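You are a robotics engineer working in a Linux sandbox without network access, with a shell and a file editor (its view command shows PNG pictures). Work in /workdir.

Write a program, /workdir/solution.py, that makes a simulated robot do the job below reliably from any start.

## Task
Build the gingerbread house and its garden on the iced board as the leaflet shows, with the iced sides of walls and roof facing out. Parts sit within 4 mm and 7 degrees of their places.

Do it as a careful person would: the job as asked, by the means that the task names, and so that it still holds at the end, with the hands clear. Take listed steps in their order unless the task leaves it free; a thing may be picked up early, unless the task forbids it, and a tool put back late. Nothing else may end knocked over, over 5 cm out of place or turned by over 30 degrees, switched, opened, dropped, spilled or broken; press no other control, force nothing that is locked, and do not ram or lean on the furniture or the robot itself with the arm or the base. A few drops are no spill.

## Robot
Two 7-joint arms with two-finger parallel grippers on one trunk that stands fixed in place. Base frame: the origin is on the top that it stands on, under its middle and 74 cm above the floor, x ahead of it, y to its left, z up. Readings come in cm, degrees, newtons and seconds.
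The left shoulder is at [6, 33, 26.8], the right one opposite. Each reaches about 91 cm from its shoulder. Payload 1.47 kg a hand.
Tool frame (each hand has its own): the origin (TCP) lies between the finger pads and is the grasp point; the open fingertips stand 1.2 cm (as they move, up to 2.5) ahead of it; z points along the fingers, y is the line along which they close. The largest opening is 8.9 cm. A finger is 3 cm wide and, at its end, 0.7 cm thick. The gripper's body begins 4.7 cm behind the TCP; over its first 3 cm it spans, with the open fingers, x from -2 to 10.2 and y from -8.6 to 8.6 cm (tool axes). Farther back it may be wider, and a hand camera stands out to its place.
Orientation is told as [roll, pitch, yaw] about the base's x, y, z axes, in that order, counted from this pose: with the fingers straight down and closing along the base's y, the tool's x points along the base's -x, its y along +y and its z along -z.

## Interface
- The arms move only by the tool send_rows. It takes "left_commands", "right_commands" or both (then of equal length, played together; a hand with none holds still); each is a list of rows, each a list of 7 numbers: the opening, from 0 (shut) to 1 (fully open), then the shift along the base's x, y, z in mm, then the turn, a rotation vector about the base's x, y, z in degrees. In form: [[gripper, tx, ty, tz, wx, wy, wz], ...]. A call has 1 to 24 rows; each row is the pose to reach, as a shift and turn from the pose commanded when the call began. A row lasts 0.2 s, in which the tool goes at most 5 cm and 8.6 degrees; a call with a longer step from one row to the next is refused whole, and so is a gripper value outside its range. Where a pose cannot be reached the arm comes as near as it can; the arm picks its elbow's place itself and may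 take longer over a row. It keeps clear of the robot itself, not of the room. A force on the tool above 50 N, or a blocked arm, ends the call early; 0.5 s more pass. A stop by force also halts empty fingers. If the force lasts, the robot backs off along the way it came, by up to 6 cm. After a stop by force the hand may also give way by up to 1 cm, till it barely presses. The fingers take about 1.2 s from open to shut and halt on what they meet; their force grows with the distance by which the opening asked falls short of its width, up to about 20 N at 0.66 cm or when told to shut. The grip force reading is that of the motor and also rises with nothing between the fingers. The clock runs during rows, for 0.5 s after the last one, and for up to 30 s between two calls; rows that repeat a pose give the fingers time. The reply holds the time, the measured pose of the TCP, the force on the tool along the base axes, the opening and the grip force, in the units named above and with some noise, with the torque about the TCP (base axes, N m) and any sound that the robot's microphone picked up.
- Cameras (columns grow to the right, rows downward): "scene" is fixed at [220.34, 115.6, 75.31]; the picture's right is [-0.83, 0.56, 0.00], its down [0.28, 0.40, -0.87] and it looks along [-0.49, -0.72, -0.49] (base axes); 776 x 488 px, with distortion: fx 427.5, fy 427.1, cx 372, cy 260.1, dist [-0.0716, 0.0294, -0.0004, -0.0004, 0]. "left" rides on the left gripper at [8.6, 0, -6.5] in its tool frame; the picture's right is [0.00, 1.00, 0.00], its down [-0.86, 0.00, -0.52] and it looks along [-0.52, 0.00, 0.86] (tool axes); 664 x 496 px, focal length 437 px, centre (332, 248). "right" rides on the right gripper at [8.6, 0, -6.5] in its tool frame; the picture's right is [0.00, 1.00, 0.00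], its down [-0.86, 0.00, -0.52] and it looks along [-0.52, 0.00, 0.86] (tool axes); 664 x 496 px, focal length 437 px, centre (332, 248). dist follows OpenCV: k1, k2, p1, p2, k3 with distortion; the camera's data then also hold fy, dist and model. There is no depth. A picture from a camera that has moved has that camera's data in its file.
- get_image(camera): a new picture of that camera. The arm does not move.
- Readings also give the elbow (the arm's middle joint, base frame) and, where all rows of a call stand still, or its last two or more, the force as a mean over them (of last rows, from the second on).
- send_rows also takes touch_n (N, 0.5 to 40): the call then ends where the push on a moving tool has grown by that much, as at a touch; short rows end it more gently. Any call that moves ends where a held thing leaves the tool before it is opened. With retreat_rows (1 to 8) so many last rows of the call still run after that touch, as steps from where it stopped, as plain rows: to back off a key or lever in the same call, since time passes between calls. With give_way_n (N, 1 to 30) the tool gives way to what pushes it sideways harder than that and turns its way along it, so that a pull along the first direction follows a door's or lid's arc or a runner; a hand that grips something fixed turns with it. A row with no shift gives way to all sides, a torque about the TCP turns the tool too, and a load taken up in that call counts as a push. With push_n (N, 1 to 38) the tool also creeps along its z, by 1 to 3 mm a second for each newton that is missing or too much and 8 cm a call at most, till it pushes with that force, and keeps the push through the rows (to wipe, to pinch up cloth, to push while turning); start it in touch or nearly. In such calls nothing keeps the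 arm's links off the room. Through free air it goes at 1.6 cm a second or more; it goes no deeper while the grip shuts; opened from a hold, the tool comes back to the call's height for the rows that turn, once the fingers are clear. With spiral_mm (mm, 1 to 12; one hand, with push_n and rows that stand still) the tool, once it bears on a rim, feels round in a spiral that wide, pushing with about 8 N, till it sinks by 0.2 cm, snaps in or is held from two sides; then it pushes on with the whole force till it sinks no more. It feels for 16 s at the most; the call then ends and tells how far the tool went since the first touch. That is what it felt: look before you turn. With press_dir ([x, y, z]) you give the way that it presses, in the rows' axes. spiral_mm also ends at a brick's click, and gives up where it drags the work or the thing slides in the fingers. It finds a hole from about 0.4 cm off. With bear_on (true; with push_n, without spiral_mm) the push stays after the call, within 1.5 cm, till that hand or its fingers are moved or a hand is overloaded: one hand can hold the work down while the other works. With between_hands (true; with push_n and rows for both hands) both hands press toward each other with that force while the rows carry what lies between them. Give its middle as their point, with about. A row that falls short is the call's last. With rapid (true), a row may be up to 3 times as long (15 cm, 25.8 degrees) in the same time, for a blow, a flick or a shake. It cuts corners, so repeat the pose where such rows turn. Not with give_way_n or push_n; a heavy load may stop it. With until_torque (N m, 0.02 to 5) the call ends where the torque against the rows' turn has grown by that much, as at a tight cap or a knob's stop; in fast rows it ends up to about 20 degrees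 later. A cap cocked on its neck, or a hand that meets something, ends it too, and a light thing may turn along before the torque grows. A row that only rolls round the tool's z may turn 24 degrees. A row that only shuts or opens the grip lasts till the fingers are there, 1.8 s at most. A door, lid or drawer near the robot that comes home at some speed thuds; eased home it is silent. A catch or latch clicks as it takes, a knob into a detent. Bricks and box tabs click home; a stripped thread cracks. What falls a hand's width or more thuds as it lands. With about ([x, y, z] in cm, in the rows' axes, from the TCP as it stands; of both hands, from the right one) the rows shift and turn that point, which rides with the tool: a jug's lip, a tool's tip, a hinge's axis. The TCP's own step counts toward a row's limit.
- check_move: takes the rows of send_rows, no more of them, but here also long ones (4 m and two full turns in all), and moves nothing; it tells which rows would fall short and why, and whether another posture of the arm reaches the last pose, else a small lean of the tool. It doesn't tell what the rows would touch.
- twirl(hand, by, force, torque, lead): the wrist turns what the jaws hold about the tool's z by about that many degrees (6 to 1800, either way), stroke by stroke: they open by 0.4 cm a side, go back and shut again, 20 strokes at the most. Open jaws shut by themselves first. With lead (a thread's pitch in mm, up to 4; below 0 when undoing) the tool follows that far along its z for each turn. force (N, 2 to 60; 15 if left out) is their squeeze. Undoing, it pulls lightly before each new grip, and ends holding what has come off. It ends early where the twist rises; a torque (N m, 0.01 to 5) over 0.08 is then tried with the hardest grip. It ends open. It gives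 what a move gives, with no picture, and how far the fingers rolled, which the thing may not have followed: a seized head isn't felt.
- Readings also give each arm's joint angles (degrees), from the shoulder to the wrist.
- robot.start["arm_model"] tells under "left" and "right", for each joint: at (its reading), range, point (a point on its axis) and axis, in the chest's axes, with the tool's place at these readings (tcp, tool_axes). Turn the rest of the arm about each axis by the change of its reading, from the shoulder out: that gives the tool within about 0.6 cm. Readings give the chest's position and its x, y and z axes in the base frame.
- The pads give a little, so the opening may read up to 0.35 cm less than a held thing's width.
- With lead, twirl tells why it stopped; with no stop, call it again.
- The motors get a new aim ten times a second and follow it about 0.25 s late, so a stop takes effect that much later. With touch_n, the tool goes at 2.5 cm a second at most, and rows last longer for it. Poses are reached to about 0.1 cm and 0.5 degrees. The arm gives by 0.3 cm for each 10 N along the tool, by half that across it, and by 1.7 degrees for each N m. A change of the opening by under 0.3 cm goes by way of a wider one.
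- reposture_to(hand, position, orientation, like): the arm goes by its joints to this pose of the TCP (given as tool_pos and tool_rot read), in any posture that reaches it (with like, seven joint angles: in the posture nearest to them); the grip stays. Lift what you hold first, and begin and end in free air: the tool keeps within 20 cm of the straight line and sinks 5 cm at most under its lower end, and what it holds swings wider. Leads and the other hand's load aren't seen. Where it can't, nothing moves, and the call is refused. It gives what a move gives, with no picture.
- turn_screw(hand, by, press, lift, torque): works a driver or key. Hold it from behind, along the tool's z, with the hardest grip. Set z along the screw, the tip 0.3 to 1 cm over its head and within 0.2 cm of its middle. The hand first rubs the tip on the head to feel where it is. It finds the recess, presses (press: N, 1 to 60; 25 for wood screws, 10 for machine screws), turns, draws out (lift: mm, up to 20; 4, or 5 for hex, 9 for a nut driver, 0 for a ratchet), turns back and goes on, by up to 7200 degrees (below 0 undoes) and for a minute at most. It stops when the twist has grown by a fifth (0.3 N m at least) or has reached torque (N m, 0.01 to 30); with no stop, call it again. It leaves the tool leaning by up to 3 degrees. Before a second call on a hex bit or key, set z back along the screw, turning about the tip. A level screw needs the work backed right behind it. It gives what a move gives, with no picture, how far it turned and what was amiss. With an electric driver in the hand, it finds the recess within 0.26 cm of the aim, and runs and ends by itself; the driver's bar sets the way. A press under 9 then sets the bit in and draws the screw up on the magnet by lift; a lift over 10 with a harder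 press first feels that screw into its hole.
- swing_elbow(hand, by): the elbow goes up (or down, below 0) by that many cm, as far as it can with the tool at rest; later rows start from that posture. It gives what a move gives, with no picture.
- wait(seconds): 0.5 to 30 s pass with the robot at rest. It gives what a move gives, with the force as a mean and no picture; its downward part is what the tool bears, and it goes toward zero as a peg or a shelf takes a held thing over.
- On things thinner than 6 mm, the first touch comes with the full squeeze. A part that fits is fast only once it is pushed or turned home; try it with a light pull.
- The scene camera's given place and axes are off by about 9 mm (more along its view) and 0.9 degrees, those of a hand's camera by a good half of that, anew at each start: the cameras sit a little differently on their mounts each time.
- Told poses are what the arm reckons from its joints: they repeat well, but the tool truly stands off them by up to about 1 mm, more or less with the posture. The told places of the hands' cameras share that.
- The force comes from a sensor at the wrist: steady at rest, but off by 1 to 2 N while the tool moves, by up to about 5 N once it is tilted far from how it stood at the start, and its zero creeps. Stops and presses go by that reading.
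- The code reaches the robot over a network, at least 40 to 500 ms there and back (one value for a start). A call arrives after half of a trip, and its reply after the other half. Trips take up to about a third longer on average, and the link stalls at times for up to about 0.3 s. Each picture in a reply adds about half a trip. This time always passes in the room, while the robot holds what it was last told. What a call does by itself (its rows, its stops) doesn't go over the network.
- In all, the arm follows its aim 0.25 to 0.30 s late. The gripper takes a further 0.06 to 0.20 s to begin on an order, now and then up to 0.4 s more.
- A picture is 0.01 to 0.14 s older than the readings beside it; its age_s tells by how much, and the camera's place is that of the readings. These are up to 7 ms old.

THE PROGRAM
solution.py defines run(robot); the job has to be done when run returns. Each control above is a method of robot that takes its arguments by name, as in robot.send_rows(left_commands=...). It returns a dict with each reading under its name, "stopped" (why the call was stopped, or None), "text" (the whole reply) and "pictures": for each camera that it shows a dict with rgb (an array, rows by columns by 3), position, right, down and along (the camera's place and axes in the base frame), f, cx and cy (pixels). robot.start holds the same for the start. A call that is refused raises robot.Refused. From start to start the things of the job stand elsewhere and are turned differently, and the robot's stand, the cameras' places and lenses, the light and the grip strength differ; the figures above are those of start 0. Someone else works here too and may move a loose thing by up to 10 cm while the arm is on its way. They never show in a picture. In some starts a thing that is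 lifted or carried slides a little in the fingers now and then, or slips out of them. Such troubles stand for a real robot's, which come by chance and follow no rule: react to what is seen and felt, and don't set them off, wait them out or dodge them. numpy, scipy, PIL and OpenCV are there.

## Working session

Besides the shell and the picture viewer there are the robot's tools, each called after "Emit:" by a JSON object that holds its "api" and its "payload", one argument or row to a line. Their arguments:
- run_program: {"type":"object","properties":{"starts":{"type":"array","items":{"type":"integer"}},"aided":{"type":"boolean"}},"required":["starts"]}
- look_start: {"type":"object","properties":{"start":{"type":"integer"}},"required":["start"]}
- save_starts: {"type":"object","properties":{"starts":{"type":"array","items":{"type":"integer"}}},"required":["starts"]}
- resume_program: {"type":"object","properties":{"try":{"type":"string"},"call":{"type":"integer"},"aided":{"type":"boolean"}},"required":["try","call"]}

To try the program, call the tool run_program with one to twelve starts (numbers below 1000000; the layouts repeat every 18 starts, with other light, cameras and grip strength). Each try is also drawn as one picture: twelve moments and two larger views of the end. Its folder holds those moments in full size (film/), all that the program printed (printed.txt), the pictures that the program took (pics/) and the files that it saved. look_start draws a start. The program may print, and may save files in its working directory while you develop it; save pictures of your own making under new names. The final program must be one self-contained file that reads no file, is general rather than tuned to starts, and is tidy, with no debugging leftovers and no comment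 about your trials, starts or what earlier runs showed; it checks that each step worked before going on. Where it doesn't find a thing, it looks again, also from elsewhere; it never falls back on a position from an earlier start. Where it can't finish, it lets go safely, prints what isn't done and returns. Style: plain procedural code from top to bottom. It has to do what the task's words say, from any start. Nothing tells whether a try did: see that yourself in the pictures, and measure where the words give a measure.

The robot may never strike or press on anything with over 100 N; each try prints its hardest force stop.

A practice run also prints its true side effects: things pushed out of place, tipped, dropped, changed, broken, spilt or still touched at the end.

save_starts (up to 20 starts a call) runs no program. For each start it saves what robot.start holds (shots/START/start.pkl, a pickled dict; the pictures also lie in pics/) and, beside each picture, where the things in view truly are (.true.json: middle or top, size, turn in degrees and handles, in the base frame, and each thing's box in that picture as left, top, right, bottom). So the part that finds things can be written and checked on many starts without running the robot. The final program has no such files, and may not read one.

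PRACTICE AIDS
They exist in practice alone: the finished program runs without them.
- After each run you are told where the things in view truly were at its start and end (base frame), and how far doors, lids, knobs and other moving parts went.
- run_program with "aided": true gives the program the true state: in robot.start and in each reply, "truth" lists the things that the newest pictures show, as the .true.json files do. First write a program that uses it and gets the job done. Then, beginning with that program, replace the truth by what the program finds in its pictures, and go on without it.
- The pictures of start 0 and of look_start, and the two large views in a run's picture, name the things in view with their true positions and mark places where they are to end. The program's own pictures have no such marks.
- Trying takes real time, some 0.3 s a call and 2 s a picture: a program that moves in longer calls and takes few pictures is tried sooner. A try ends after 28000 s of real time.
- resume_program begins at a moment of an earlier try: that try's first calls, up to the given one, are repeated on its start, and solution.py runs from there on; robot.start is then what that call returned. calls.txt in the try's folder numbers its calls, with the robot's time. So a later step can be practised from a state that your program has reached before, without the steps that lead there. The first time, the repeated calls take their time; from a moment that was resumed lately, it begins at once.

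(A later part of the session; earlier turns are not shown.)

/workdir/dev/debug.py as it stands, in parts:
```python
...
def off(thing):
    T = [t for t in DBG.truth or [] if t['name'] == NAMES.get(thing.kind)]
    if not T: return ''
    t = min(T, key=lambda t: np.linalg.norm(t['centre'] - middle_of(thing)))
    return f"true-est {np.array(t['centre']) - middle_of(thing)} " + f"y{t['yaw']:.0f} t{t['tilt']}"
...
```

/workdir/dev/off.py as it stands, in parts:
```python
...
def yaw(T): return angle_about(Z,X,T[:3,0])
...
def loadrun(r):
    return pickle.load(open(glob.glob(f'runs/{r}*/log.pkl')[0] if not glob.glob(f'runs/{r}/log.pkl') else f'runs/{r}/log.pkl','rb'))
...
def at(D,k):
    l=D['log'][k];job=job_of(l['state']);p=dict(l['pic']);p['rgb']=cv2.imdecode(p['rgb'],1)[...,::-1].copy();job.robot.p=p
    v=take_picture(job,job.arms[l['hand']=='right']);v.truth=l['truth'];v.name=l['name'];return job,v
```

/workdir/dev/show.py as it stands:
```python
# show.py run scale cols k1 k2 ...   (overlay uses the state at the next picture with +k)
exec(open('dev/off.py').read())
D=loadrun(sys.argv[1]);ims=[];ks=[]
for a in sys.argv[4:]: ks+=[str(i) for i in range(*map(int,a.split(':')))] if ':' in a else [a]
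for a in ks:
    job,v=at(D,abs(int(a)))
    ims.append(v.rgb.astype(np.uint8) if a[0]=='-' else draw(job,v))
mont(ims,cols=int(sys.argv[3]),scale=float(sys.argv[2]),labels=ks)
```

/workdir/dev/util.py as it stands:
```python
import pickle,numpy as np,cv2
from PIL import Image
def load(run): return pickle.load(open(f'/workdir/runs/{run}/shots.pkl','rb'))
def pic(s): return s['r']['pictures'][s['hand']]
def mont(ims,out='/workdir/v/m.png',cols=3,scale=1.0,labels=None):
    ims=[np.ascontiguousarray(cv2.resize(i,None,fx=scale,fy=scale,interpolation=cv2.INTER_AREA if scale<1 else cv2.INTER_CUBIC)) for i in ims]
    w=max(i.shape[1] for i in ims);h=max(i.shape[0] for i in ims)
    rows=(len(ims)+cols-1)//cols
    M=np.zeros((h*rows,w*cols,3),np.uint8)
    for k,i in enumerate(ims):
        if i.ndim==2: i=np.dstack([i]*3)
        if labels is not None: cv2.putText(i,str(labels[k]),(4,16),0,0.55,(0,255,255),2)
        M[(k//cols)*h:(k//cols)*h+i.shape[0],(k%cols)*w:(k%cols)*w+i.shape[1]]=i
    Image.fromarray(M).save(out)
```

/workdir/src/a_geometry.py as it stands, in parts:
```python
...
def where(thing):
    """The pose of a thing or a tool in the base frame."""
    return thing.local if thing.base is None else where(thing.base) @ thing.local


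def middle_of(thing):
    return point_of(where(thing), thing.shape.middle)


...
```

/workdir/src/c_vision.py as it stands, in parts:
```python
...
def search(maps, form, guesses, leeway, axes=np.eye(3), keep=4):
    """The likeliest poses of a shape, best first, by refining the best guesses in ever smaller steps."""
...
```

```bash
cd /workdir && cat src/d_finding.py
```

```text
# ---------------------------------------------------------------- looking

SURVEY_SPOTS = [[(50, -42), (45, -10), (22, -8), (48, 15), (48, 46), (24, 52), (16, 12)],
                [(60, 55), (30, 32), (60, 20), (60, -15), (28, -28), (35, -55)]]
NOWHERE = shift(40, 30, -50)    # the record of a part that has not been found


def arms_by_nearness(job, spot):
    return sorted(job.arms, key=lambda arm: np.linalg.norm(arm.points[0, :2] - spot[:2]))


def look_at(job, arm, spot, distances, slants, worth=lambda eye: 0.0):
    """Takes a picture of a spot from a side that is worth it and easy to reach; None if there is none."""
    options = []
    for (rank, distance), slant, yaw in product(enumerate(distances), slants, range(0, 360, 20)):
        eye = turn(Z, yaw) @ turn(Y, 31 - slant) @ DOWN @ arm.mount
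        eye[:3, 3] = spot - distance * eye[:3, 2]
        cost = rank + abs(slant - slants[0]) / 12 - worth(eye)
        options += [(cost + abs(roll) / 40, eye @ turn(Z, roll) @ inverse(arm.mount))
                    for roll in ((0, 60, -60) if slant > 40 else (0,))]
    reachable = []
    for cost, tool in sorted(options, key=lambda option: option[0]):
        posture = best_posture(job, arm, tool, arm.posture) if len(reachable) < 12 else None
        if posture is not None and moving_clearance(job, arm, [posture]) > 1.6:
            effort = awkwardness(arm, posture)[0] / 2 + np.abs(posture - arm.posture).max() / 100
            reachable.append((cost + effort, posture))
    for _, posture in sorted(reachable, key=lambda option: option[0]):
        if travel(job, arm, posture):
            return take_picture(job, arm)
    return None


def look_alone(job, spot, *how):
    """The same with whichever arm can do it, while the other one keeps out of the way."""
    for arm in arms_by_nearness(job, spot):
        make_way_for(job, arm)
        view = look_at(job, arm, spot, *how)
        if view is not None:
            return view
    return None


def look_anew(job, views):
    return [take_picture(job, view.arm) for view in views]


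def look_round(job, spots, slants=(0, 15, 31)):
    views = [look_alone(job, np.r_[spot, 0], (52,), slants) for spot in spots]
    return [view for view in views if view is not None]


def share_in_sight(job, eye, part, hands=()):
    points = carry(where(part), part.shape.facets.points[::6])
    return 1 - hidden(eye, points, [*things_but(job, part), *hands]).mean()


def stands_in_deck(part):
    return getattr(part.base, "kind", None) in DECKS and part.local[2, 2] > 0.95 and part.local[2, 3] < DECK - 0.5


def in_slot(part):
    """Whether a flat part stands in a slot of a rack or of the board, which fixes its pose there."""
    return stands_in_deck(part) and part.shape.high[1] < 0.4


def fit_deck(job, views, deck, leeway=(0.3, 0.3, 0.08, 0.05, 0.05, 0.7), reaches=(8, 5, 3)):
    """Refines the record of the board or of a rack, and tells which share of its edges is in place."""
    riders = [part for part in things_on(job, deck) if in_slot(part) and deck.kind in PACKED]
    return fit(job, views, deck, leeway, reaches, riders).share


def align(job, view, deck):
    """Corrects where a view was taken from, so that it agrees with the record of the board or of a rack."""
    known = deck.local
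    fit_deck(job, [view], deck)
    view.eye, deck.local = known @ inverse(deck.local) @ view.eye, known


def note_large_things(job, views, kinds):
    """Records those of the large things that the views show. True if they show all."""
    for kind in kinds:
        pattern, least = PATTERNS[kind]
        score, frame = locate(views, pattern)
        if score > least and kind in job.large:
            job.large[kind].local = frame
        elif score > least:
            job.large[kind] = add_thing(job, kind, frame)
    for arm in job.arms if "leaflet" in job.large else []:
        arm.swing = free_swing(job, arm)
    return all(kind in job.large for kind in kinds)


def roll_and_look(job, arm, angles):
    return [take_picture(job, arm) for angle in angles if travel(job, arm, np.r_[arm.posture[:6], angle])]


def calibrate_over_board(job, arm, survey_views):
    make_way_for(job, arm)
    middle, views = middle_of(job.board) * (1, 1, 0), [view for view in survey_views if view.arm is arm]
    for drawn_in, height in product((0, 4, 8, 12), (19, 24)):
        spot = middle + height * Z + drawn_in * unit((arm.points[0] - middle) * (1, 1, 0))
        postures = [best_posture(job, arm, pose(spot) @ turn(Z, yaw) @ DOWN) for yaw in range(0, 360, 90)]
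        postures = sorted((q for q in postures if q is not None), key=lambda q: q[6])
        if postures and travel(job, arm, postures[0]):
            views += roll_and_look(job, arm, (-110, 0, 110))
            if calibrate(job, arm, views):
                return True
    return False


def survey(job):
    """Finds the leaflet, the board and the racks, and calibrates the cameras. Gives the views, or None."""
    views = []
    for arm in job.arms:
        glide(job, arm, shift(z=max(0, 35 - where(arm)[2, 3])) @ where(arm), step=4)
        eyes = {roll: tool_at(arm, np.r_[arm.posture[:6], roll]) @ arm.mount for roll in range(-160, 161, 20)}
        views += roll_and_look(job, arm, [max(eyes, key=lambda roll: point_of(inverse(eyes[roll]), 15 * X)[2])])
        glide(job, arm, shift(z=4) @ where(arm) @ turn(Y, -20))
        views.append(take_picture(job, arm))
    note_large_things(job, views, ["leaflet"])
    for spots in SURVEY_SPOTS:
        views += look_round(job, spots)
        if note_large_things(job, views, PATTERNS):
            break
    if not all(kind in job.large for kind in DECKS):
        return None
    job.board = job.large["board"]
    if not all(calibrate_over_board(job, arm, views) for arm in job.arms):
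        return None
    for view in views:
        view.eye = view.told @ view.arm.mount_error
    for kind, parts in PACKED.items():
        rack = job.large[kind]
        for part, *spot in parts:
            add_thing(job, part, pose(spot), rack)
        fit(job, views, rack, (1.5, 1.5, 0.02, 0.01, 0.01, 3), (14, 8, 5, 3), things_on(job, rack))
    add_thing(job, "clutter", where(job.large["house rack"]))
    for view in views:
        note_background(job, view)
    return views


# ---------------------------------------------------------------- finding loose parts

SIDES_UP = [np.eye(4), turn(X, 90), turn(X, -90), turn(Y, 90), turn(Y, -90), turn(X, 180)]


def ground(job, spot):
    """The height of the surface under a spot."""
    decks = [job.large[kind] for kind in DECKS]
    return DECK if clearance(np.array([[spot[0], spot[1], DECK / 2, 0]]), decks, table=False) < 0 else 0.0


def resting(form, spot, attitude, height):
    """The pose of a shape that rests in this attitude at a height, with its middle over a spot."""
    lowest = carry(attitude, form.corners)[:, 2].min()
    return pose(np.r_[spot[:2] - point_of(attitude, form.middle)[:2], height - lowest]) @ attitude


def sightings(job, views, part):
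    """Where the views show something like the part that nothing else accounts for: scores and poses."""
    form, found = part.shape, []
    colour = "stripes" if part.kind == "cane" else form.pieces[0].colour
    heights = [np.ptp(carry(side, form.corners)[:, 2]) for side in SIDES_UP]
    attitudes = [turn(Z, yaw) @ side for side, height in zip(SIDES_UP, heights) if height < 1.8 * min(heights)
                 for yaw in range(0, 360, 15)]
    offsets = pose(np.r_[[(0, 0, 0)], ring(1.3, count=6), ring(2.6, count=12)], np.tile(np.eye(3), (19, 1, 1)))
    for view in views:
        maps = evidence(job, [view], part)
        mask = np.uint8((colour_map(view, colour) > 0.6) & (morph(np.abs(maps[0][2]), cv2.MORPH_ERODE, 5) > 0))
        _, _, stats, middles = cv2.connectedComponentsWithStats(morph(mask, cv2.MORPH_CLOSE, 15))
        for blob in np.argsort(-stats[1:, cv2.CC_STAT_AREA])[:8] + 1:
            height = ground(job, on_plane(view, middles[blob], 2))
            spot = on_plane(view, middles[blob], 1 + height)
            if stats[blob, cv2.CC_STAT_AREA] >= 10 and -5 < spot[0] < 85 and abs(spot[1]) < 90:
                level = np.array([resting(form, spot, attitude, height) for attitude in attitudes])
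                guesses = (offsets[:, None] @ level).reshape(-1, 4, 4)
                found += search(maps, form, guesses, (0.6, 0.6, 0.2, 3, 3, 10), keep=2)[:1]
    return sorted((entry for entry in found if entry[0] > 0.25), key=lambda entry: -entry[0])


def pin_down(job, views, part):
    """Finds the full pose of a part in views from different sides, near its record. True if it is there."""
    if len(views) < 2:
        return False
    form, maps, rough = part.shape, evidence(job, views, part), middle_of(part)
    tumbles = np.c_[np.zeros((500, 3)), Rotation.random(500, random_state=0).as_rotvec(degrees=True)]
    starts = [where(part)]
    for view in views:
        for _, frame in sightings(job, [view], part):
            ray = point_of(frame, form.middle) - view.eye[:3, 3]
            if np.linalg.norm(point_of(frame, form.middle) - rough) < 4:
                at_depths = np.array([pose(ray * rise / ray[2]) @ frame for rise in np.arange(-2.4, 2.5, 0.3)])
                starts.append(at_depths[np.argmax(likeness(maps, form, at_depths))])
    tumbled = np.concatenate([nudged(start, tumbles, form.middle) for start in starts[:4]])
    results = []
    for _, frame in (search(maps, form, starts, (0.3, 0.3, 0.3, 5, 5, 5), keep=2)
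                     + search(maps, form, tumbled, (0.7, 0.7, 0.7, 15, 15, 15), keep=8)[:3]):
        note_pose(part, frame, part.base)
        agreeing = fit(job, views, part, (0.4, 0.4, 0.4, 8, 8, 8), (6, 4, 3, 3)).share
        results.append((agreeing * likeness(maps, form, where(part)[None])[0], where(part)))
    score, frame = max(results, key=lambda result: result[0])
    note_pose(part, frame, part.base)
    settle(job, views, part)
    return score > 0.3


def level_attitudes(part):
    """The attitudes near its record in which a part can rest on a level surface. A gumdrop's ends look much alike."""
    axes = where(part)[:3, :3]
    if "gumdrop" in part.kind:
        return [turn(Z, angle_about(Z, Y, axes[:, 2])) @ side for side in SIDES_UP[:3]]
    up = axes @ np.round(axes[2] * 0.6)
    if up[2] < 0.95:
        return []
    return [turn(unit(np.cross(up, Z)), np.degrees(np.arccos(min(up[2], 1)))) @ pose(axes=axes)]


def settle(job, views, part):
    """Makes the record of a part exactly level, unless the views agree clearly better with a tilt."""
    frame, middle, form, results = where(part), middle_of(part), part.shape, []
    tilted = agreement(job, views, [part], 2.5)
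    for attitude in level_attitudes(part):
        levels = [resting(form, middle, attitude, height) for height in (0, DECK)]
        note_pose(part, min(levels, key=lambda level: apart(frame, level, form.middle)[0]), part.base)
        fit(job, views, part, (0.3, 0.3, 0.01, 0.05, 0.05, 5), (6, 4, 3))
        results.append((agreement(job, views, [part], 1.2).share, where(part)))
    if results:
        note_pose(part, max(results, key=lambda result: result[0])[1], part.base)
        nearly = close_to(frame, where(part), 0.3, 5, form.middle) or frame[2, 2] < -0.9
        if not nearly and agreement(job, views, [part], 2.5).count < 0.88 * tilted.count:
            note_pose(part, frame, part.base)


def look_closely(job, thing, distances=(25, 33, 42)):
    """Views of a thing from two sides, as far as they can be had."""
    views = []

    def worth(eye):
        spread = min([np.linalg.norm(eye[:3, 2] - view.eye[:3, 2]) for view in views] + [0.7])
        return 8 * share_in_sight(job, eye, thing) + 12 * spread

    for _ in range(2):
        views += filter(None, [look_alone(job, middle_of(thing), distances, (25, 12, 38), worth)])
    return views


def find(job, part, views):
    """Finds a loose part in the views or, failing that, by looking round again. True if it is found."""
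    for spots in [[]] + SURVEY_SPOTS:
        views, tried = look_round(job, spots, (22, 10, 31)) if spots else views, []
        note_pose(part, NOWHERE, None)
        for _, frame in sightings(job, views, part):
            if len(tried) < 4 and not any(close_to(frame, other, 3, 180, part.shape.middle) for other in tried):
                tried.append(frame)
                note_pose(part, frame, None)
                if pin_down(job, look_closely(job, part), part):
                    return True
    note_pose(part, NOWHERE, None)
    return False


def find_deck_again(job, deck):
    """Looks for the board or a rack round about its record, in case it was moved."""
    views = look_round(job, [middle_of(deck)[:2] + (0, aside) for aside in (-7, 7)])
    if fit_deck(job, views, deck) < 0.4 and note_large_things(job, views, [deck.kind]):
        fit_deck(job, views, deck, (1.5, 1.5, 0.02, 0.01, 0.01, 3), (14, 8, 5, 3))


def find_again(job, part):
    """Looks for a part whose record is in doubt: where it was, then round about. True if it is found."""
    if getattr(part.base, "kind", None) in DECKS:
        find_deck_again(job, part.base)
    spot, views = middle_of(part), look_closely(job, part)
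    if in_slot(part) and agreement(job, views, [part], 4).share > 0.5:
        return True
    note_pose(part, where(part), None)
    return pin_down(job, views, part) or find(job, part, look_round(job, [spot[:2]]))
```

```bash
cd /workdir && cat dev/e24.py; cat dev/ebase.py | head -60; cat runs/027_start10/grip.txt | head -120
```

```text
def build(job, steps):
    survey(job); robot = job.robot; out = open('grip.txt', 'w')
    sr = robot.send_rows; R = {}
    def s2(**k):
        r = sr(**k); R['crash'] = R.get('crash') or 'crash' in r['text']; return r
    robot.send_rows = s2
    for kind, i, yaw in (('tree foot', 0, 6), ('tree foot', 1, 9), ('tree tip', 0, 5), ('tree tip', 1, 0), ('wall', 0, 3), ('wall', 1, 0)):
        part = [p for p in job.things if p.kind == kind][i]; R['crash'] = False
        move = plan_move(job, part, [s for s in steps if s.kind == kind][0]); arm = move.arm
        make_way_for(job, arm, move.first); travel(job, arm, move.first[0]); reach_round(job, move)
        glide(job, arm, where(arm) @ turn(Z, yaw)); out.write(f'{kind} yaw {yaw} {arm.hand}\n')
        for asked in (0.635, 0.615, 0.604, 0.595, 0.58, 0.56):
            o = []
            for k in range((20 if yaw == 0 else 8) if asked == 0.604 else 4):
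                set_gap(job, arm, asked); o.append(f'{arm.gap*100:.0f}/{arm.squeeze:.1f}'); set_gap(job, arm, 2 - 0.07 * (k % 5))
                if R['crash']: break
            out.write(f'  {asked} ' + ' '.join(o) + (' CRASH' if R['crash'] else '') + '\n')
            if R['crash']: break
        glide(job, arm, backed_off(where(arm), 8))
    out.close()
def setup(robot):
    global job,left,right,R
    job=restored(robot);left,right=job.arms;R={}
    sr=robot.send_rows
    def s2(**k):
        r=sr(**k);R['r']=r;R['crash']=R.get('crash') or 'crash' in r['text'];return r
    robot.send_rows=s2
    for a in job.arms: park(job,a)
def goto(arm,kind,i):
    part=[p for p in job.things if p.kind==kind][i];R['crash']=False
    for h in sorted(HOLDS[kind],key=lambda h:h.cost):
        T=where(part)@h.tool
        q=T[2,2]<-.9 and room_for_hand(job,part,T,h.width)[1]>0.1 and reach(job,arm,[backed_off(T,6),T],arm.posture)
        if q: break
    travel(job,arm,q[0]);still_there(job,take_picture(job,arm),part);T=where(part)@h.tool
    glide(job,arm,backed_off(T,4),gap=h.width+1.4,rest=1);glide(job,arm,T,step=.8);arm.T=T;arm.w=h.width
def rows(gs,offs=None,arms=None,**k):
    offs=[np.eye(4)]*len(gs) if offs is None else offs if isinstance(offs,list) else [offs]*len(gs)
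    c={a.hand+'_commands':[[float(np.clip((a.w+g)/FULL_GAP,0,1))]+(difference(where(a),a.T@o)*(10,10,10,1,1,1)).tolist() for g,o in zip(gs,offs)] for a in arms or job.arms}
    note_readings(job,job.robot.send_rows(**c,**k));return R['r']
def still(gs,arms=None,**k):
    note_readings(job,job.robot.send_rows(**{a.hand+'_commands':[[float(np.clip((a.w+g)/FULL_GAP,0,1)),0,0,0,0,0,0] for g in gs] for a in arms or job.arms},**k));return R['r']
def report(out):
    with open('grip.txt','w') as f:
        for n,o in out.items(): f.write(f"{n:10s} L "+' '.join(f'{x[0]:.0f}' for x in o)+'  R '+' '.join(f'{x[1]:.0f}' for x in o)+'\n')
tree foot yaw 6 left
  0.635 76/3.5 76/2.3 68/15.6 76/2.5
  0.615 68/15.5 76/2.0 68/14.6 76/2.0
  0.604 68/15.5 76/1.8 68/14.9 76/2.5 68/15.0 76/2.2 68/15.1 76/2.5
  0.595 68/15.4 76/2.2 68/15.2 76/2.2
  0.58 68/15.0 68/15.2 76/2.1 68/16.4
  0.56 68/15.5 68/15.4 68/15.0 68/15.5
tree foot yaw 9 left
  0.635 86/4.7 86/3.6 79/12.3 86/4.0
  0.615 79/11.9 86/3.1 86/4.7 79/13.8
  0.604 79/12.3 79/13.1 79/13.2 83/13.1 79/12.6 79/13.0 86/3.1 79/13.2
  0.595 79/13.6 83/5.6 86/4.4 79/13.5
  0.58 79/14.0 79/12.7 79/13.4 79/12.6
  0.56 79/13.5 79/13.5 79/12.6 79/13.5
tree tip yaw 5 left
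  0.635 72/1.1 72/2.4 68/1.7 68/2.0
  0.615 68/1.8 68/2.6 68/1.8 68/2.2
  0.604 68/2.6 68/3.3 68/2.5 68/3.1 68/2.8 68/3.3 68/2.2 68/15.5
  0.595 68/1.7 68/2.3 68/2.2 68/3.3
  0.58 68/2.8 68/2.8 68/3.2 68/2.9
  0.56 68/3.0 68/3.4 68/3.0 68/2.8
tree tip yaw 0 left
  0.635 68/0.1 61/0.0 61/0.1 65/0.1
  0.615 65/0.0 61/1.4 61/0.0 61/0.1
  0.604 65/0.0 65/0.1 61/1.2 61/0.5 61/0.1 65/0.0 65/0.2 61/0.6 61/0.2 61/0.1 65/0.1 65/0.1 61/0.8 61/0.1 61/0.0 65/0.0 65/0.1 61/1.7 61/0.1 61/0.1
  0.595 65/0.1 65/0.0 61/1.9 61/0.3
  0.58 61/0.0 65/0.1 65/0.1 61/1.1
  0.56 61/0.5 61/0.1 65/0.0 61/2.4
wall yaw 3 right
  0.635 76/13.9 79/4.5 76/13.9 79/3.9
  0.615 76/14.2 79/4.7 76/14.0 79/3.8
  0.604 76/13.3 79/4.3 76/14.2 79/4.8 76/14.2 79/4.2 76/13.7 79/4.7
  0.595 79/4.9 76/14.3 79/4.0 79/14.0
  0.58 79/3.9 79/4.6 79/14.1 79/4.8
  0.56 79/4.8 79/6.1 79/5.5 79/6.1
wall yaw 0 right
  0.635 72/0.1 72/1.2 72/2.1 72/2.0
  0.615 72/2.4 72/2.3 72/2.0 72/2.2
  0.604 72/1.9 72/2.0 72/2.2 72/2.5 72/2.1 72/2.1 72/1.5 72/1.8 72/1.6 72/2.0 72/2.0 72/2.1 72/2.3 72/1.9 72/2.4 72/2.6 72/2.1 72/1.9 72/2.1 72/2.1
  0.595 72/2.1 72/2.3 72/2.1 72/1.9
  0.58 72/2.0 72/2.1 72/2.3 72/2.0
  0.56 72/2.7 72/1.9 72/1.9 72/2.0
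```

```bash
cd /workdir && cat dev/lg.sh; grep -h "  grip " runs/02[2-6]_*/log.txt | awk '{print $6,$7,$8,$9,$10}' | wc -l; grep -n -B14 -A4 "22.5" runs/024_start15/log.txt | cut -c1-220 | head -60
```

```text
#!/bin/bash
# lg.sh run [egrep -v pattern]
cat runs/$1/log.txt | grep -Ev "${2:-zzzz}" | sed -E 's/ [0-9]+s\/[0-9]+ / /; s/ +/ /g; s/\[ /[/g; s/ \]/]/g; s/([ [-])0\./\1./g; s/true-est/Δ/; s/stopped in row/row/; s/\((left|right) hand\)//; s/send_rows //; s/ cpu [0-9.]+//; s/ : touch//; s/plan_move //; s/, / /g' | awk '!s[$0]++' | cut -c1-170
251
434-[732 1436s/3094 p167]     stop send_rows left [53.47, -3.85, 5.79] [0.5, 0.1, 0.7] 0.59 2.40 stopped in row 4 (left hand): touch 
435-[732 1436s/3094 p167] push_home True [ 0.02 -0.02 -0.02]
436-[734 1436s/3098 p169]   fit fit_deck board [168] 37/37 [-0.07  0.08 -0.04  0.   -0.01 -0.  ] true-est [-0.06 -0.03  0.08] y83 t0
437-[734 1436s/3098 p169]   fit fit_deck board [169] 36/36 [ 0.08  0.01  0.05  0.01 -0.    0.3 ] true-est [-0.14 -0.04  0.03] y83 t0
438-[734 1436s/3099 p169]   hold [168, 169] 2/3 29/37 [-0.11 -0.05 -0.29] true-est [ 0.1   0.11 -0.06] y-7 t0
439-[740 1446s/3113 p171] put True true-est [ 0.08 -0.08  0.01] y-7 t0 cpu 1.6
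440-[740 1446s/3113 p171]   fit fit_deck board [170] 76/76 [ 0.02 -0.04 -0.01  0.02 -0.03  0.05] true-est [-0.08  0.02  0.08] y83 t0
441-[740 1446s/3113 p171]   fit fit_deck board [171] 67/68 [ 0.06  0.02  0.04  0.01 -0.    0.38] true-est [-0.12 -0.04  0.03] y83 t0
442-[740 1446s/3113 p171]   fit seen_at tree tip [170, 171] 95/131 [ 0.   -0.01 -0.02 -0.07  0.27  0.2 ] true-est [ 0.08 -0.08  0.03] y-7 t0
443-[740 1446s/3113 p171] sits_right True true-est [ 0.08 -0.08  0.01] y-7 t0
444-[740 1446s/3113 p171] FILL left tree tip True
445-[740 1446s/3113 p171] next_move ===== right tree tip right tree tip left w 0.60 0.00 1.46 2.54 gap 2.00 2.00 hover 5.75
446-[743 1450s/3119 p172]   fit fit_deck garden rack [172] 167/174 [-0.05 -0.02  0.    0.03 -0.05  0.07] 
447-[743 1450s/3119 p172]   agree still_there tree tip [172] 118/118
448:[749 1463s/3136 p172]     stop send_rows left [38.36, 34.84, 4.55] [0.5, 0.5, 0.1] 0.70 22.50 None ['heard: crash']
449-[755 1472s/3152 p172]   grip True calls 9 0.74 0.59 4.90
450-[756 1474s/3157 p172] take True 4.50 true-est [ 13.23 -36.46  -4.6 ] y-7 t0
451-[760 1479s/3174 p174]   fit fit_deck board [174] 73/74 [-0.13 -0.05  0.04 -0.   -0.01  0.06] true-est [0.07 0.02 0.03] y83 t0
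452-[760 1479s/3174 p174]   fit fit_deck board [173] 43/50 [ 0.1   0.04  0.04  0.01 -0.    0.43] true-est [-0.03 -0.03 -0.01] y83 t0
```

```bash
cd /workdir && grep -l crash runs/0{18,19,2}*/log.txt; grep -h crash runs/02*/log.txt | cut -c1-200; cat dev/off.py; sed -n 740,760p runs/024_start15/calls.txt | cut -c1-260; ls runs/024_start15
```

```text
runs/018_start1/log.txt
runs/018_start13/log.txt
runs/024_start15/log.txt
runs/027_start15/log.txt
[749 1463s/3136 p172]     stop send_rows left [38.36, 34.84, 4.55] [0.5, 0.5, 0.1] 0.70 22.50 None ['heard: crash']
[111 180s/254 p17]     stop send_rows left [44.47, 26.59, 5.54] [-0.1, -0.1, 0.2] 0.74 3.50 None ['heard: crash']
[341 499s/656 p21]     stop send_rows right [52.98, -31.08, 6.48] [-0.1, -0.2, 0.0] 0.51 0.20 stopped in row 1 (right hand): the held thing left the tool ['heard: crash']
import sys,time; sys.path.insert(0,'dev')
from util import *
import glob
for f in sorted(glob.glob('src/*.py')): exec(open(f).read())
np.set_printoptions(precision=2,suppress=True,linewidth=170)
class Fake:
    def get_image(self,camera): return dict(pictures={camera:self.p})
def mkjob(d):
    job=SimpleNamespace(robot=Fake(),arms=[load_arm(d,h) for h in('left','right')],things=[]);note_readings(job,d);return job
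def mkview(job,l):
    p=dict(l['pic']);p['rgb']=cv2.imdecode(p['rgb'],1);job.robot.p=p
    arm=job.arms[l['hand']=='right'];arm.gap=l['gap'];arm.local=l['tool'];arm.posture=l['q']
    v=take_picture(job,arm);v.name=l['name'];return v
def yaw(T): return angle_about(Z,X,T[:3,0])
def draw(job,v,things=None,sc=1,crop=None):
    im=cv2.resize(v.rgb.astype(np.uint8),None,fx=sc,fy=sc,interpolation=cv2.INTER_CUBIC)
    for t in things or job.things:
        if t.kind in('trunk','clutter'):continue
        P=carry(where(t),RIMS[0] if t.kind=='board' else outline(v,t.shape,where(t),3.5)[0])
        P=P[~hidden(v.eye,P,things_but(job,t)+v.hands)]
        for q in (project(v,P)+.5)*sc-.5:
            if abs(q).max()<5000: cv2.circle(im,tuple(np.round(q).astype(int).tolist()),1 if sc>1 else 0,(0,0,255),-1)
    if crop:
        q=((project(v,point_of(where(things[0]),things[0].shape.middle)))*sc).astype(int);q=np.clip(q,crop,np.array(im.shape[1::-1])-crop)
        im=im[q[1]-crop:q[1]+crop,q[0]-crop:q[0]+crop]
    return im
def loadrun(r):
    return pickle.load(open(glob.glob(f'runs/{r}*/log.pkl')[0] if not glob.glob(f'runs/{r}/log.pkl') else f'runs/{r}/log.pkl','rb'))
def job_of(st):
    job=SimpleNamespace(robot=Fake(),arms=[SimpleNamespace(**a) for a in st['arms']],things=[],large={})
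    for k,l,b,p,lost in st['things']:
        t=add_thing(job,k,l.copy());t.lost=lost
        if p: t.place=[s for s in leaflet_steps() if s.name==p][0]
        if k in PATTERNS: job.large[k]=t
    for t,(k,l,b,p,lost) in zip(job.things,st['things']): t.base=None if b is None else job.arms[b=='right'] if isinstance(b,str) else job.things[b]
    job.board=job.large.get('board');return job
def at(D,k):
    l=D['log'][k];job=job_of(l['state']);p=dict(l['pic']);p['rgb']=cv2.imdecode(p['rgb'],1)[...,::-1].copy();job.robot.p=p
    v=take_picture(job,job.arms[l['hand']=='right']);v.truth=l['truth'];v.name=l['name'];return job,v
740 1446.3 s reposture_to
741 1448.9 s reposture_to
742 1450.2 s send_rows
743 1450.6 s get_image
744 1452.1 s send_rows
745 1455.6 s send_rows
746 1457.7 s send_rows
747 1459.3 s send_rows
748 1460.7 s send_rows
749 1462.9 s send_rows
750 1464.4 s send_rows
751 1465.9 s send_rows
752 1467.4 s send_rows
753 1468.8 s send_rows
754 1470.2 s wait
755 1471.5 s wait
756 1473.7 s send_rows
757 1476.3 s reposture_to
758 1479.3 s reposture_to
759 1481.0 s get_image
760 1481.5 s get_image
calls.txt
film
film.png
log.pkl
log.txt
pics
printed.txt
solution.py
```

```bash
cd /workdir && python3 - <<'P'
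import glob,re,collections
st=collections.defaultdict(list)
for f in sorted(glob.glob('runs/02[0-6]_*/log.txt')):
    kind=None
    for l in open(f):
        m=re.search(r'===== (.*?) (left|right) w (\S+)',l)
        if m:
            n=m.group(1)
            kind=[k for k in ('window','doorway','wall','door','roof','chimney','foot','tip','cane','gumdrop') if k in n]
            kind=(kind[0] if kind else n, m.group(3))
        m=re.search(r'grip (True|False) calls (\d+) (\S+) (\S+) (\S+)',l)
        if m: st[kind].append((m.group(1),int(m.group(2)),float(m.group(3)),float(m.group(5)),f[5:-8]))
for k,v in st.items():
    print(k,len(v),' '.join(f'{c}:{g*100:.0f}/{s:.0f}'+('' if ok=='True' else 'F') for ok,c,g,s,f in v))
P
```

```text
('window', '0.70') 8 7:72/3 5:71/2 5:73/2 7:70/3 5:70/2 5:72/2 5:72/3 5:72/3
('wall', '0.70') 16 3:72/2 3:68/2 3:71/3 3:71/3 3:73/2 3:73/3 3:70/3 3:70/3 3:66/3 3:70/3 3:72/3 3:72/3 3:68/3 3:72/2 3:68/3 3:68/3
('doorway', '0.70') 8 15:72/2 3:71/4 3:73/3 3:70/4 3:70/3 3:72/3 3:72/3 3:72/4
('door', '0.70') 9 13:72/2 5:71/3 3:73/3 5:70/2 3:70/3 3:70/3 3:72/3 7:72/2 3:72/3
('roof', '0.70') 16 3:72/2 3:72/3 3:71/3 3:71/4 3:73/4 3:73/3 3:70/4 3:70/3 3:70/2 3:70/3 3:72/3 3:72/3 3:72/3 3:72/2 3:72/3 3:72/3
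('chimney', '2.56') 6 3:259/4 3:255/4 3:257/3 3:261/4 3:256/4 3:255/6
('foot', '0.60') 18 33:61/2 19:61/2 5:60/2 11:60/2 23:59/2 3:59/2 15:59/2 11:59/2 31:59/4 3:59/3 21:61/3 5:61/2 7:61/2 11:61/2 7:60/3 11:60/3 19:59/2 23:61/1
('tip', '0.60') 19 15:61/2 43:61/1 11:60/2 11:60/2 11:59/2 11:59/2 11:59/3 9:74/5 11:59/2 11:59/2 11:61/3 17:61/2 9:61/2 23:61/2 11:60/3 11:60/3 5:61/3 17:60/3 5:60/3
('cane', '0.96') 37 3:97/13 3:97/14 3:97/14 3:97/14 3:97/14 3:97/18 3:97/11 3:97/18 3:97/18 3:97/18 3:97/17 3:97/18 3:97/19 3:97/18 3:97/19 3:97/11 3:97/18 3:97/12 3:97/19 3:97/18 3:97/11 3:97/19 3:97/11 3:97/18 3:97/18 3:97/19 3:97/19 3:97/17 3:97/16 3:97/18 3:97/16 3:97/16 3:95/15 3:95/16 3:95/15 3:95/15 3:96/18
('gumdrop', '1.80') 44 3:180/4 7:169/4 7:173/4 3:180/4 3:179/4 3:177/3 3:179/4 5:172/4 3:172/4 5:172/2 5:180/5 3:172/3 11:168/3 3:179/3 7:172/3 3:168/3 3:176/5 3:180/8 5:169/3 3:169/3 3:179/4 5:171/3 11:167/6 3:179/6 3:180/7 9:168/5 3:176/6 3:176/6 3:180/6 11:167/6 3:180/6 3:179/4 3:179/3 3:179/3 5:168/3 3:180/4 3:180/7 3:180/7 3:180/7 3:180/4 3:180/5 3:180/7 5:172/5 3:176/4
('chimney', '3.76') 1 3:381/5
('cane', '8.00') 3 3:803/16 3:801/14 3:799/15
('None garden rack0', '0.96') 1 3:95/15
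('cane', '8.10') 1 3:804/13
('foot', '3.64') 30 6:493/0F 6:493/0F 6:484/0F 6:493/0F 6:493/0F 6:493/0F 6:488/0F 6:493/0F 6:493/0F 3:376/8 3:374/6 3:374/6 6:493/0F 6:497/0F 6:493/0F 8:490/0F 6:490/0F 3:371/8 6:493/0F 6:490/0F 6:490/0F 6:497/0F 6:490/0F 6:490/0F 6:490/0F 6:492/0F 8:492/0F 6:488/0F 3:380/10 3:376/9
('tip', '3.64') 34 6:493/0F 6:495/0F 6:493/0F 3:376/10 3:382/7 3:378/7 6:490/0F 6:493/0F 6:497/0F 6:493/0F 6:493/0F 6:493/0F 6:490/0F 6:493/0F 6:490/0F 6:493/0F 6:493/0F 3:371/9 6:492/0F 6:488/0F 6:492/0F 6:492/0F 6:492/0F 6:492/0F 6:488/0F 6:492/0F 6:492/0F 6:488/0F 6:492/0F 6:488/0F 6:492/0F 6:488/0F 6:496/0F 6:492/0F
```

```bash
cd /workdir && cat > /tmp/a.py <<'P'
exec(open('dev/off.py').read())
D=loadrun('024_start15')
for k in (164,165,172,173,174):
    job,v=at(D,k)
    print(k,v.name,D['log'][k]['hand'],'tool',where(job.arms[0])[:3,3],yaw(where(job.arms[0])),where(job.arms[0])[:3,2])
    for t in v.truth:
        if 'tip' in t['name'] or 'rack' in t['name']: print('   ',{a:b for a,b in t.items() if a!='box'})
    for t in job.things:
        if t.kind in('tree tip','garden rack'): print('   est',t.kind,middle_of(t),yaw(where(t)))
P
python3 /tmp/a.py; cat runs/027_start15/grip.txt; python3 dev/show.py 024_start15 1 2 172 173 174 175
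```

```text
164 look_anew right tool [53.52 13.3  12.76] -97.4 [ 0.03  0.24 -0.97]
    {'name': 'tree cookie with a tip', 'centre': [38.5, 26.5, 3.8], 'size': [4.8, 0.6, 6.3], 'yaw': 90.0, 'tilt': 0, 'foot_top_z': [0.6, 6.9]}
    {'name': 'tree cookie with a tip', 'centre': [38.5, 33.0, 3.8], 'size': [4.8, 0.6, 6.3], 'yaw': 90.0, 'tilt': 0, 'foot_top_z': [0.6, 6.9]}
   est garden rack [47.05 36.01  0.84] 89.5064617044027
   est tree tip [38.48 26.61  3.78] 89.5064617044027
   est tree tip [38.54 33.11  3.74] 89.5064617044027
165 reach_round left tool [38.57 28.69 10.8 ] 89.4 [-0.   -0.01 -1.  ]
    {'name': 'tree cookie with a tip', 'centre': [38.5, 26.5, 3.8], 'size': [4.8, 0.6, 6.3], 'yaw': 90.0, 'tilt': 0, 'foot_top_z': [0.6, 6.9]}
    {'name': 'tree cookie with a tip', 'centre': [38.5, 33.0, 3.8], 'size': [4.8, 0.6, 6.3], 'yaw': 90.0, 'tilt': 0, 'foot_top_z': [0.6, 6.9]}
   est garden rack [47.05 36.01  0.84] 89.5064617044027
   est tree tip [38.48 26.61  3.78] 89.5064617044027
   est tree tip [38.54 33.11  3.74] 89.5064617044027
172 reach_round left tool [38.59 34.94 10.62] 89.39999999999999 [-0.01 -0.01 -1.  ]
    {'name': 'tree cookie with a tip', 'centre': [51.6, -3.6, 5.0], 'size': [4.8, 0.6, 6.3], 'yaw': -7.0, 'tilt': 0, 'foot_top_z': [1.8, 8.1]}
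    {'name': 'tree cookie with a tip', 'centre': [38.5, 33.0, 3.8], 'size': [4.8, 0.6, 6.3], 'yaw': 90.0, 'tilt': 0, 'foot_top_z': [0.6, 6.9]}
   est garden rack [47.02 35.72  0.7 ] 89.46133582362077
   est tree tip [51.52 -3.52  4.99] -7.249367463143991
   est tree tip [38.51 32.82  3.58] 89.46133582362077
173 look_at right tool [56.   15.15 14.62] -7.3000000000000105 [ 0.   -0.01 -1.  ]
    {'name': 'tree cookie with a tip', 'centre': [51.6, -3.6, 5.0], 'size': [4.8, 0.6, 6.3], 'yaw': -7.0, 'tilt': 0, 'foot_top_z': [1.8, 8.1]}
    {'name': 'tree cookie with a tip', 'centre': [954.7, -1305.2, -6070.8], 'size': [4.8, 0.6, 6.3], 'yaw': 90.0, 'tilt': 1, 'foot_top_z': [-6074.0, -6067.7]}
   est garden rack [46.98 35.7   0.7 ] 89.5332085386637
   est tree tip [51.52 -3.52  4.99] -7.249367463143991
   est tree tip [53.98 15.4  13.55] -7.300683084004739
174 put left tool [56.   15.15 14.62] -7.3000000000000105 [ 0.   -0.01 -1.  ]
    {'name': 'tree cookie with a tip', 'centre': [51.6, -3.6, 5.0], 'size': [4.8, 0.6, 6.3], 'yaw': -7.0, 'tilt': 0, 'foot_top_z': [1.8, 8.1]}
    {'name': 'tree cookie with a tip', 'centre': [954.7, -1305.2, -6070.8], 'size': [4.8, 0.6, 6.3], 'yaw': 90.0, 'tilt': 1, 'foot_top_z': [-6074.0, -6067.7]}
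   est garden rack [46.98 35.7   0.7 ] 89.5332085386637
   est tree tip [51.52 -3.52  4.99] -7.249367463143991
   est tree tip [53.98 15.4  13.55] -7.300683084004739
tree foot yaw 6 left
  0.635 82/3.4 66/18.2 74/3.2 82/2.6
  0.615 74/3.5 82/3.2 70/18.5 74/3.0
  0.604 70/19.3 74/3.1 66/19.8 74/3.1 74/3.1 66/19.5 74/3.5 74/2.4
  0.595 70/19.4 74/3.5 82/2.9 70/10.9
  0.58 74/3.0 66/19.8 74/3.3 66/20.6
  0.56 74/3.2 66/20.4 74/3.7 74/3.5 CRASH
tree foot yaw 9 left
  0.635 94/6.2 94/4.7 90/8.0 94/5.7
  0.615 90/8.0 94/5.9 90/9.1 94/5.8
  0.604 86/15.5 86/15.9 86/16.3 94/5.4 90/7.9 94/5.9 86/16.5 86/16.0
  0.595 86/16.7 86/16.5 86/16.3 86/15.5
  0.58 90/8.6 86/17.4 86/17.7 90/9.1
  0.56 86/17.9 90/8.9 86/17.6 86/17.2
tree tip yaw 5 left
  0.635 70/1.7 70/2.4 70/2.8 70/2.6
  0.615 70/2.4 70/3.5 70/3.1 70/3.6
  0.604 70/2.8 70/3.0 70/3.3 70/3.3 70/2.9 70/3.5 70/3.6 70/3.2
  0.595 70/2.9 70/2.8 70/3.4 70/3.2
  0.58 70/3.5 70/3.2 70/3.2 70/2.9
  0.56 70/4.3 66/3.8 70/3.8 70/3.8
tree tip yaw 0 left
  0.635 59/1.0 59/0.3 59/0.1 59/0.1
  0.615 62/0.1 66/0.1 59/0.7 59/0.0
  0.604 59/0.2 62/0.1 62/0.2 59/1.6 59/0.3 59/0.1 62/0.0 66/0.1 59/1.4 59/0.5 59/0.1 62/0.1 66/0.0 59/1.1 59/0.3 59/0.0 62/0.0 66/0.1 59/0.6 59/0.1
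  0.595 59/0.1 59/0.2 62/0.0 59/2.8
  0.58 59/0.1 59/0.0 59/0.1 62/0.0
  0.56 59/3.1 59/0.3 59/0.1 59/0.1
wall yaw 3 right
  0.635 82/4.3 51/0.2 CRASH
wall yaw 0 right
  0.635 70/0.4 66/2.0 70/3.3 70/3.3
  0.615 66/2.9 66/3.7 66/3.7 70/3.3
  0.604 70/4.1 70/3.0 66/3.3 66/3.4 70/3.6 66/3.5 66/2.9 66/2.9 70/3.7 70/3.1 70/3.5 70/3.4 66/3.0 70/2.8 70/2.9 70/3.3 70/2.9 70/3.5 66/2.9 66/3.1
  0.595 66/3.7 70/3.4 66/3.2 66/2.7
  0.58 70/3.1 66/3.4 70/3.1 70/3.5
  0.56 66/3.2 70/3.3 66/2.8 66/3.4
```

View /workdir/v/m.png

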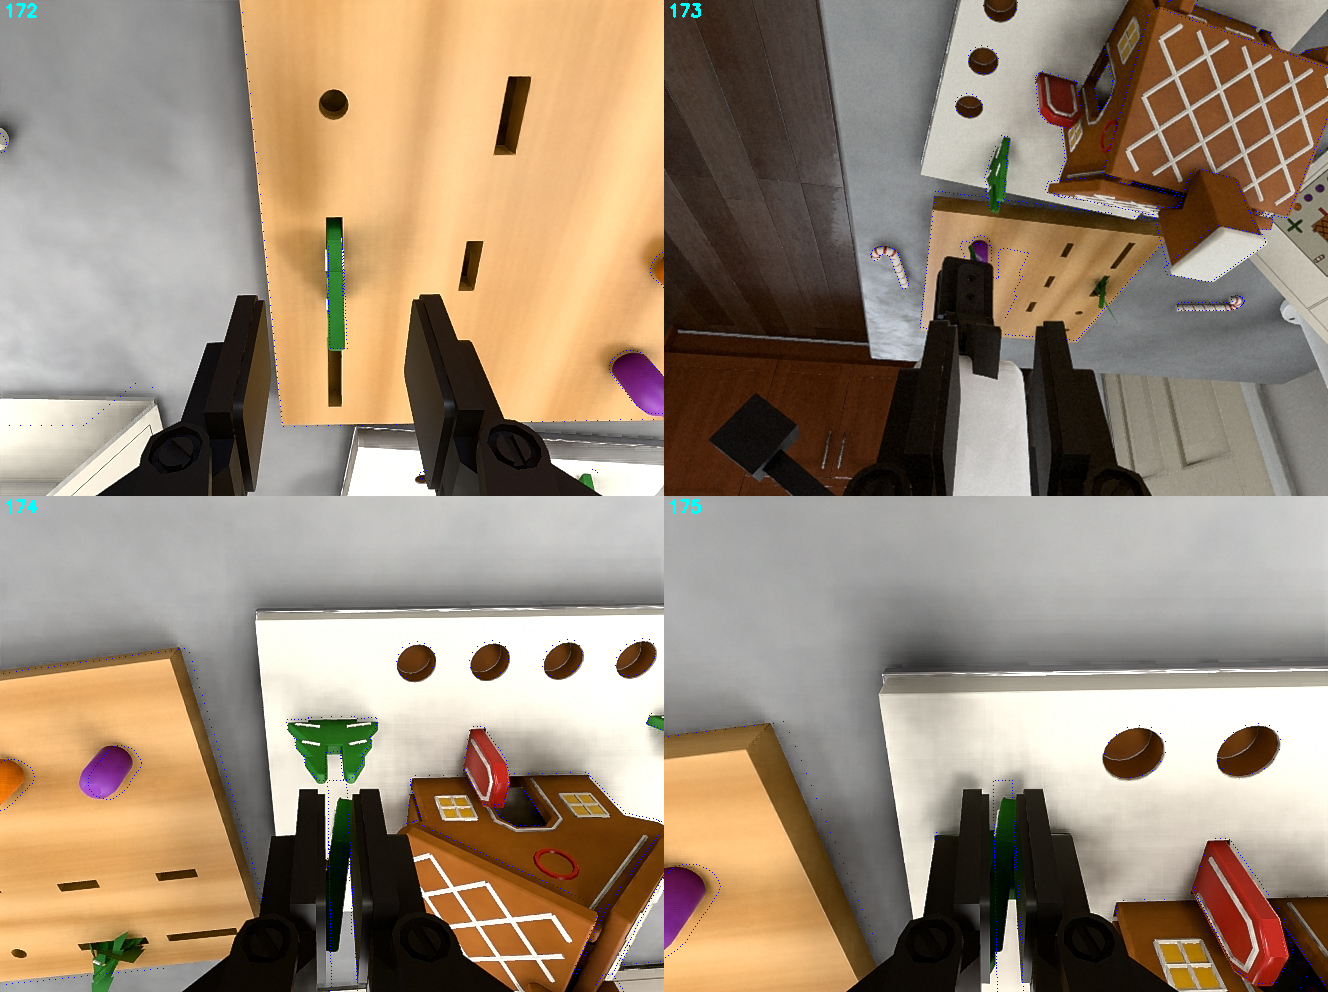

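```bash
cd /workdir && for f in runs/01[67]_*/grip.txt; do echo $f; cut -c1-230 $f | head -24; done | head -90
```

```text
runs/016_start12/grip.txt
0.000 0.000 1.400 0.720 0.500 0.400 0.750 0.200 0.000 0.000
0.000 0.020 0.350 0.720 1.300 2.200 0.720 2.300 2.000 0.000
0.000 0.035 0.350 0.750 0.100 0.000 0.750 0.100 0.000 0.000
0.000 0.050 1.400 0.720 0.100 0.000 0.720 0.500 0.000 0.000
0.000 0.065 1.400 0.720 0.800 0.400 0.720 0.500 0.500 0.000
0.000 0.080 1.400 0.720 2.600 2.400 0.720 2.500 2.300 0.000
0.000 0.095 0.350 0.720 1.900 2.600 0.720 3.100 3.400 0.000
0.000 0.000 1.400 0.750 0.100 0.100 0.750 0.200 0.100 0.000
0.000 0.020 1.400 0.750 0.100 0.000 0.720 0.000 0.100 0.000
0.000 0.035 1.400 0.720 0.000 0.000 0.720 0.200 0.100 0.000
0.000 0.050 0.350 0.720 1.800 2.600 0.720 2.400 2.100 0.000
0.000 0.065 0.350 0.720 0.200 0.400 0.720 0.600 1.500 0.000
0.000 0.080 1.400 0.720 3.100 2.900 0.720 2.200 2.300 0.000
0.000 0.095 0.350 0.720 2.700 2.900 0.680 2.900 2.200 0.000
0.000 0.000 0.350 0.720 1.900 1.300 0.750 0.100 0.000 0.000
0.000 0.020 1.400 0.720 2.800 2.900 0.720 0.100 0.100 0.000
0.000 0.035 1.400 0.720 3.000 3.300 0.720 1.800 2.000 0.000
0.000 0.050 1.400 0.720 3.000 2.800 0.720 2.800 2.300 0.000
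0.000 0.065 0.350 0.720 3.500 2.800 2.080 0.700 0.100 1.000
0.000 0.080 1.400 0.720 3.100 3.000 0.550 0.100 0.100 1.000
0.000 0.095 0.350 0.720 3.200 3.300 0.550 0.000 0.100 1.000
0.000 0.000 1.400 0.750 0.000 0.100 0.680 0.000 0.100 1.000
0.000 0.020 1.400 0.720 0.100 0.100 0.600 0.100 0.000 1.000
0.000 0.035 1.400 0.720 0.300 0.500 0.600 0.000 0.100 1.000
runs/016_start4/grip.txt
0.000 0.000 1.400 0.730 0.400 0.300 0.730 1.000 1.300 0.000
0.000 0.020 0.350 0.730 1.400 1.900 0.730 0.100 0.100 0.000
0.000 0.035 1.400 0.730 1.900 1.300 0.730 1.200 1.600 0.000
0.000 0.050 1.400 0.730 2.800 3.000 0.730 3.000 2.500 0.000
0.000 0.065 0.350 0.730 0.600 0.800 0.730 0.800 0.200 0.000
0.000 0.080 0.350 0.730 2.700 3.500 0.730 0.700 1.100 0.000
0.000 0.095 1.400 0.730 3.000 2.900 0.730 2.200 2.500 0.000
0.000 0.000 0.350 0.730 2.000 1.900 0.730 0.500 0.000 0.000
0.000 0.020 1.400 0.730 2.900 2.100 0.730 2.200 2.600 0.000
0.000 0.035 0.350 0.730 3.400 3.400 0.730 1.200 2.000 0.000
0.000 0.050 1.400 0.730 3.000 2.800 0.730 3.000 2.500 0.000
0.000 0.065 1.400 0.730 3.100 3.000 0.730 3.000 2.900 0.000
0.000 0.080 1.400 0.730 2.300 2.400 0.730 3.300 2.800 0.000
0.000 0.095 0.350 0.730 3.000 3.200 0.730 3.100 3.300 0.000
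0.000 0.000 1.400 0.760 0.000 0.100 0.760 0.100 0.100 0.000
0.000 0.020 1.400 0.730 0.100 0.000 0.730 0.100 0.100 0.000
0.000 0.035 0.350 0.730 0.000 0.000 0.730 1.000 0.800 0.000
0.000 0.050 0.350 0.730 0.600 0.300 0.730 2.400 2.100 0.000
0.000 0.065 1.400 0.730 2.200 2.100 0.730 3.100 3.200 0.000
0.000 0.080 0.350 0.730 2.900 2.500 0.730 3.300 2.900 0.000
0.000 0.095 0.350 0.730 2.400 2.600 0.730 3.400 3.000 0.000
0.000 0.000 1.400 0.760 0.000 0.000 0.760 0.000 0.000 0.000
0.000 0.020 0.350 0.730 0.400 0.100 0.730 2.400 2.700 0.000
0.000 0.035 0.350 0.730 1.800 1.900 0.670 3.500 2.900 0.000
runs/016_start5/grip.txt
0.000 0.000 0.350 0.720 0.400 0.100 0.750 0.100 0.000 0.000
0.000 0.020 1.400 0.720 2.000 2.400 0.750 0.000 0.000 0.000
0.000 0.035 1.400 0.720 2.000 2.200 0.720 0.000 0.100 0.000
0.000 0.050 0.350 0.720 0.200 0.600 0.720 1.500 2.200 0.000
0.000 0.065 1.400 0.720 2.300 2.400 0.720 2.900 2.900 0.000
0.000 0.080 1.400 0.720 3.100 2.400 0.720 2.800 2.900 0.000
0.000 0.095 1.400 0.720 2.600 3.300 0.720 3.200 3.000 0.000
0.000 0.000 0.350 0.720 2.200 1.600 0.720 0.300 0.200 0.000
0.000 0.020 0.350 0.720 0.000 0.600 0.750 0.000 0.100 0.000
0.000 0.035 0.350 0.720 3.100 3.200 0.680 0.200 0.800 0.000
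0.000 0.050 1.400 0.720 3.300 3.000 0.720 2.300 2.200 0.000
0.000 0.065 1.400 0.720 3.600 3.600 0.720 3.100 2.700 0.000
0.000 0.080 0.350 0.720 3.000 3.400 0.720 3.700 3.000 0.000
0.000 0.095 0.350 0.680 2.900 3.000 0.720 2.300 2.700 0.000
0.000 0.000 0.350 0.720 0.100 0.000 0.720 0.100 0.000 0.000
0.000 0.020 1.400 0.720 1.200 0.900 0.720 1.300 0.900 0.000
0.000 0.035 0.350 0.720 2.300 2.200 0.720 3.000 3.000 0.000
0.000 0.050 1.400 0.720 3.300 3.300 0.720 2.900 2.700 0.000
0.000 0.065 0.350 0.720 3.600 3.800 0.720 3.200 3.100 0.000
0.000 0.080 0.350 0.720 2.200 3.000 0.720 3.300 3.200 0.000
0.000 0.095 1.400 0.720 3.400 2.800 0.720 3.100 3.000 0.000
0.000 0.000 1.400 0.750 0.000 0.000 0.750 0.000 0.000 0.000
0.000 0.020 0.350 0.750 0.000 0.000 0.720 0.700 1.300 0.000
0.000 0.035 0.350 0.720 0.000 0.000 0.720 2.700 2.900 0.000
runs/016_start9/grip.txt
0.000 0.000 1.400 0.760 0.000 0.100 0.760 0.000 0.100 0.000
0.000 0.020 0.350 0.730 3.100 2.900 0.760 0.100 0.000 0.000
0.000 0.035 0.350 0.730 0.400 0.800 0.730 0.000 0.000 0.000
0.000 0.050 0.350 0.730 1.300 1.500 0.730 1.400 1.200 0.000
0.000 0.065 1.400 0.690 3.000 2.800 0.730 2.400 2.200 0.000
0.000 0.080 1.400 0.730 3.500 3.100 0.730 2.800 3.500 0.000
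0.000 0.095 1.400 0.730 2.700 3.400 0.730 3.100 2.900 0.000
0.000 0.000 0.350 0.760 0.100 0.200 0.730 0.200 0.200 0.000
0.000 0.020 1.400 0.730 0.000 0.000 0.730 1.100 1.800 0.000
0.000 0.035 1.400 0.730 0.800 1.400 0.730 2.700 2.800 0.000
0.000 0.050 0.350 0.730 3.300 3.100 0.730 2.900 2.900 0.000
0.000 0.065 1.400 0.730 3.500 3.400 0.730 2.900 3.200 0.000
0.000 0.080 0.350 0.730 3.200 3.200 0.690 3.200 2.900 0.000
0.000 0.095 1.400 0.730 3.400 3.600 0.730 3.300 2.900 0.000
```

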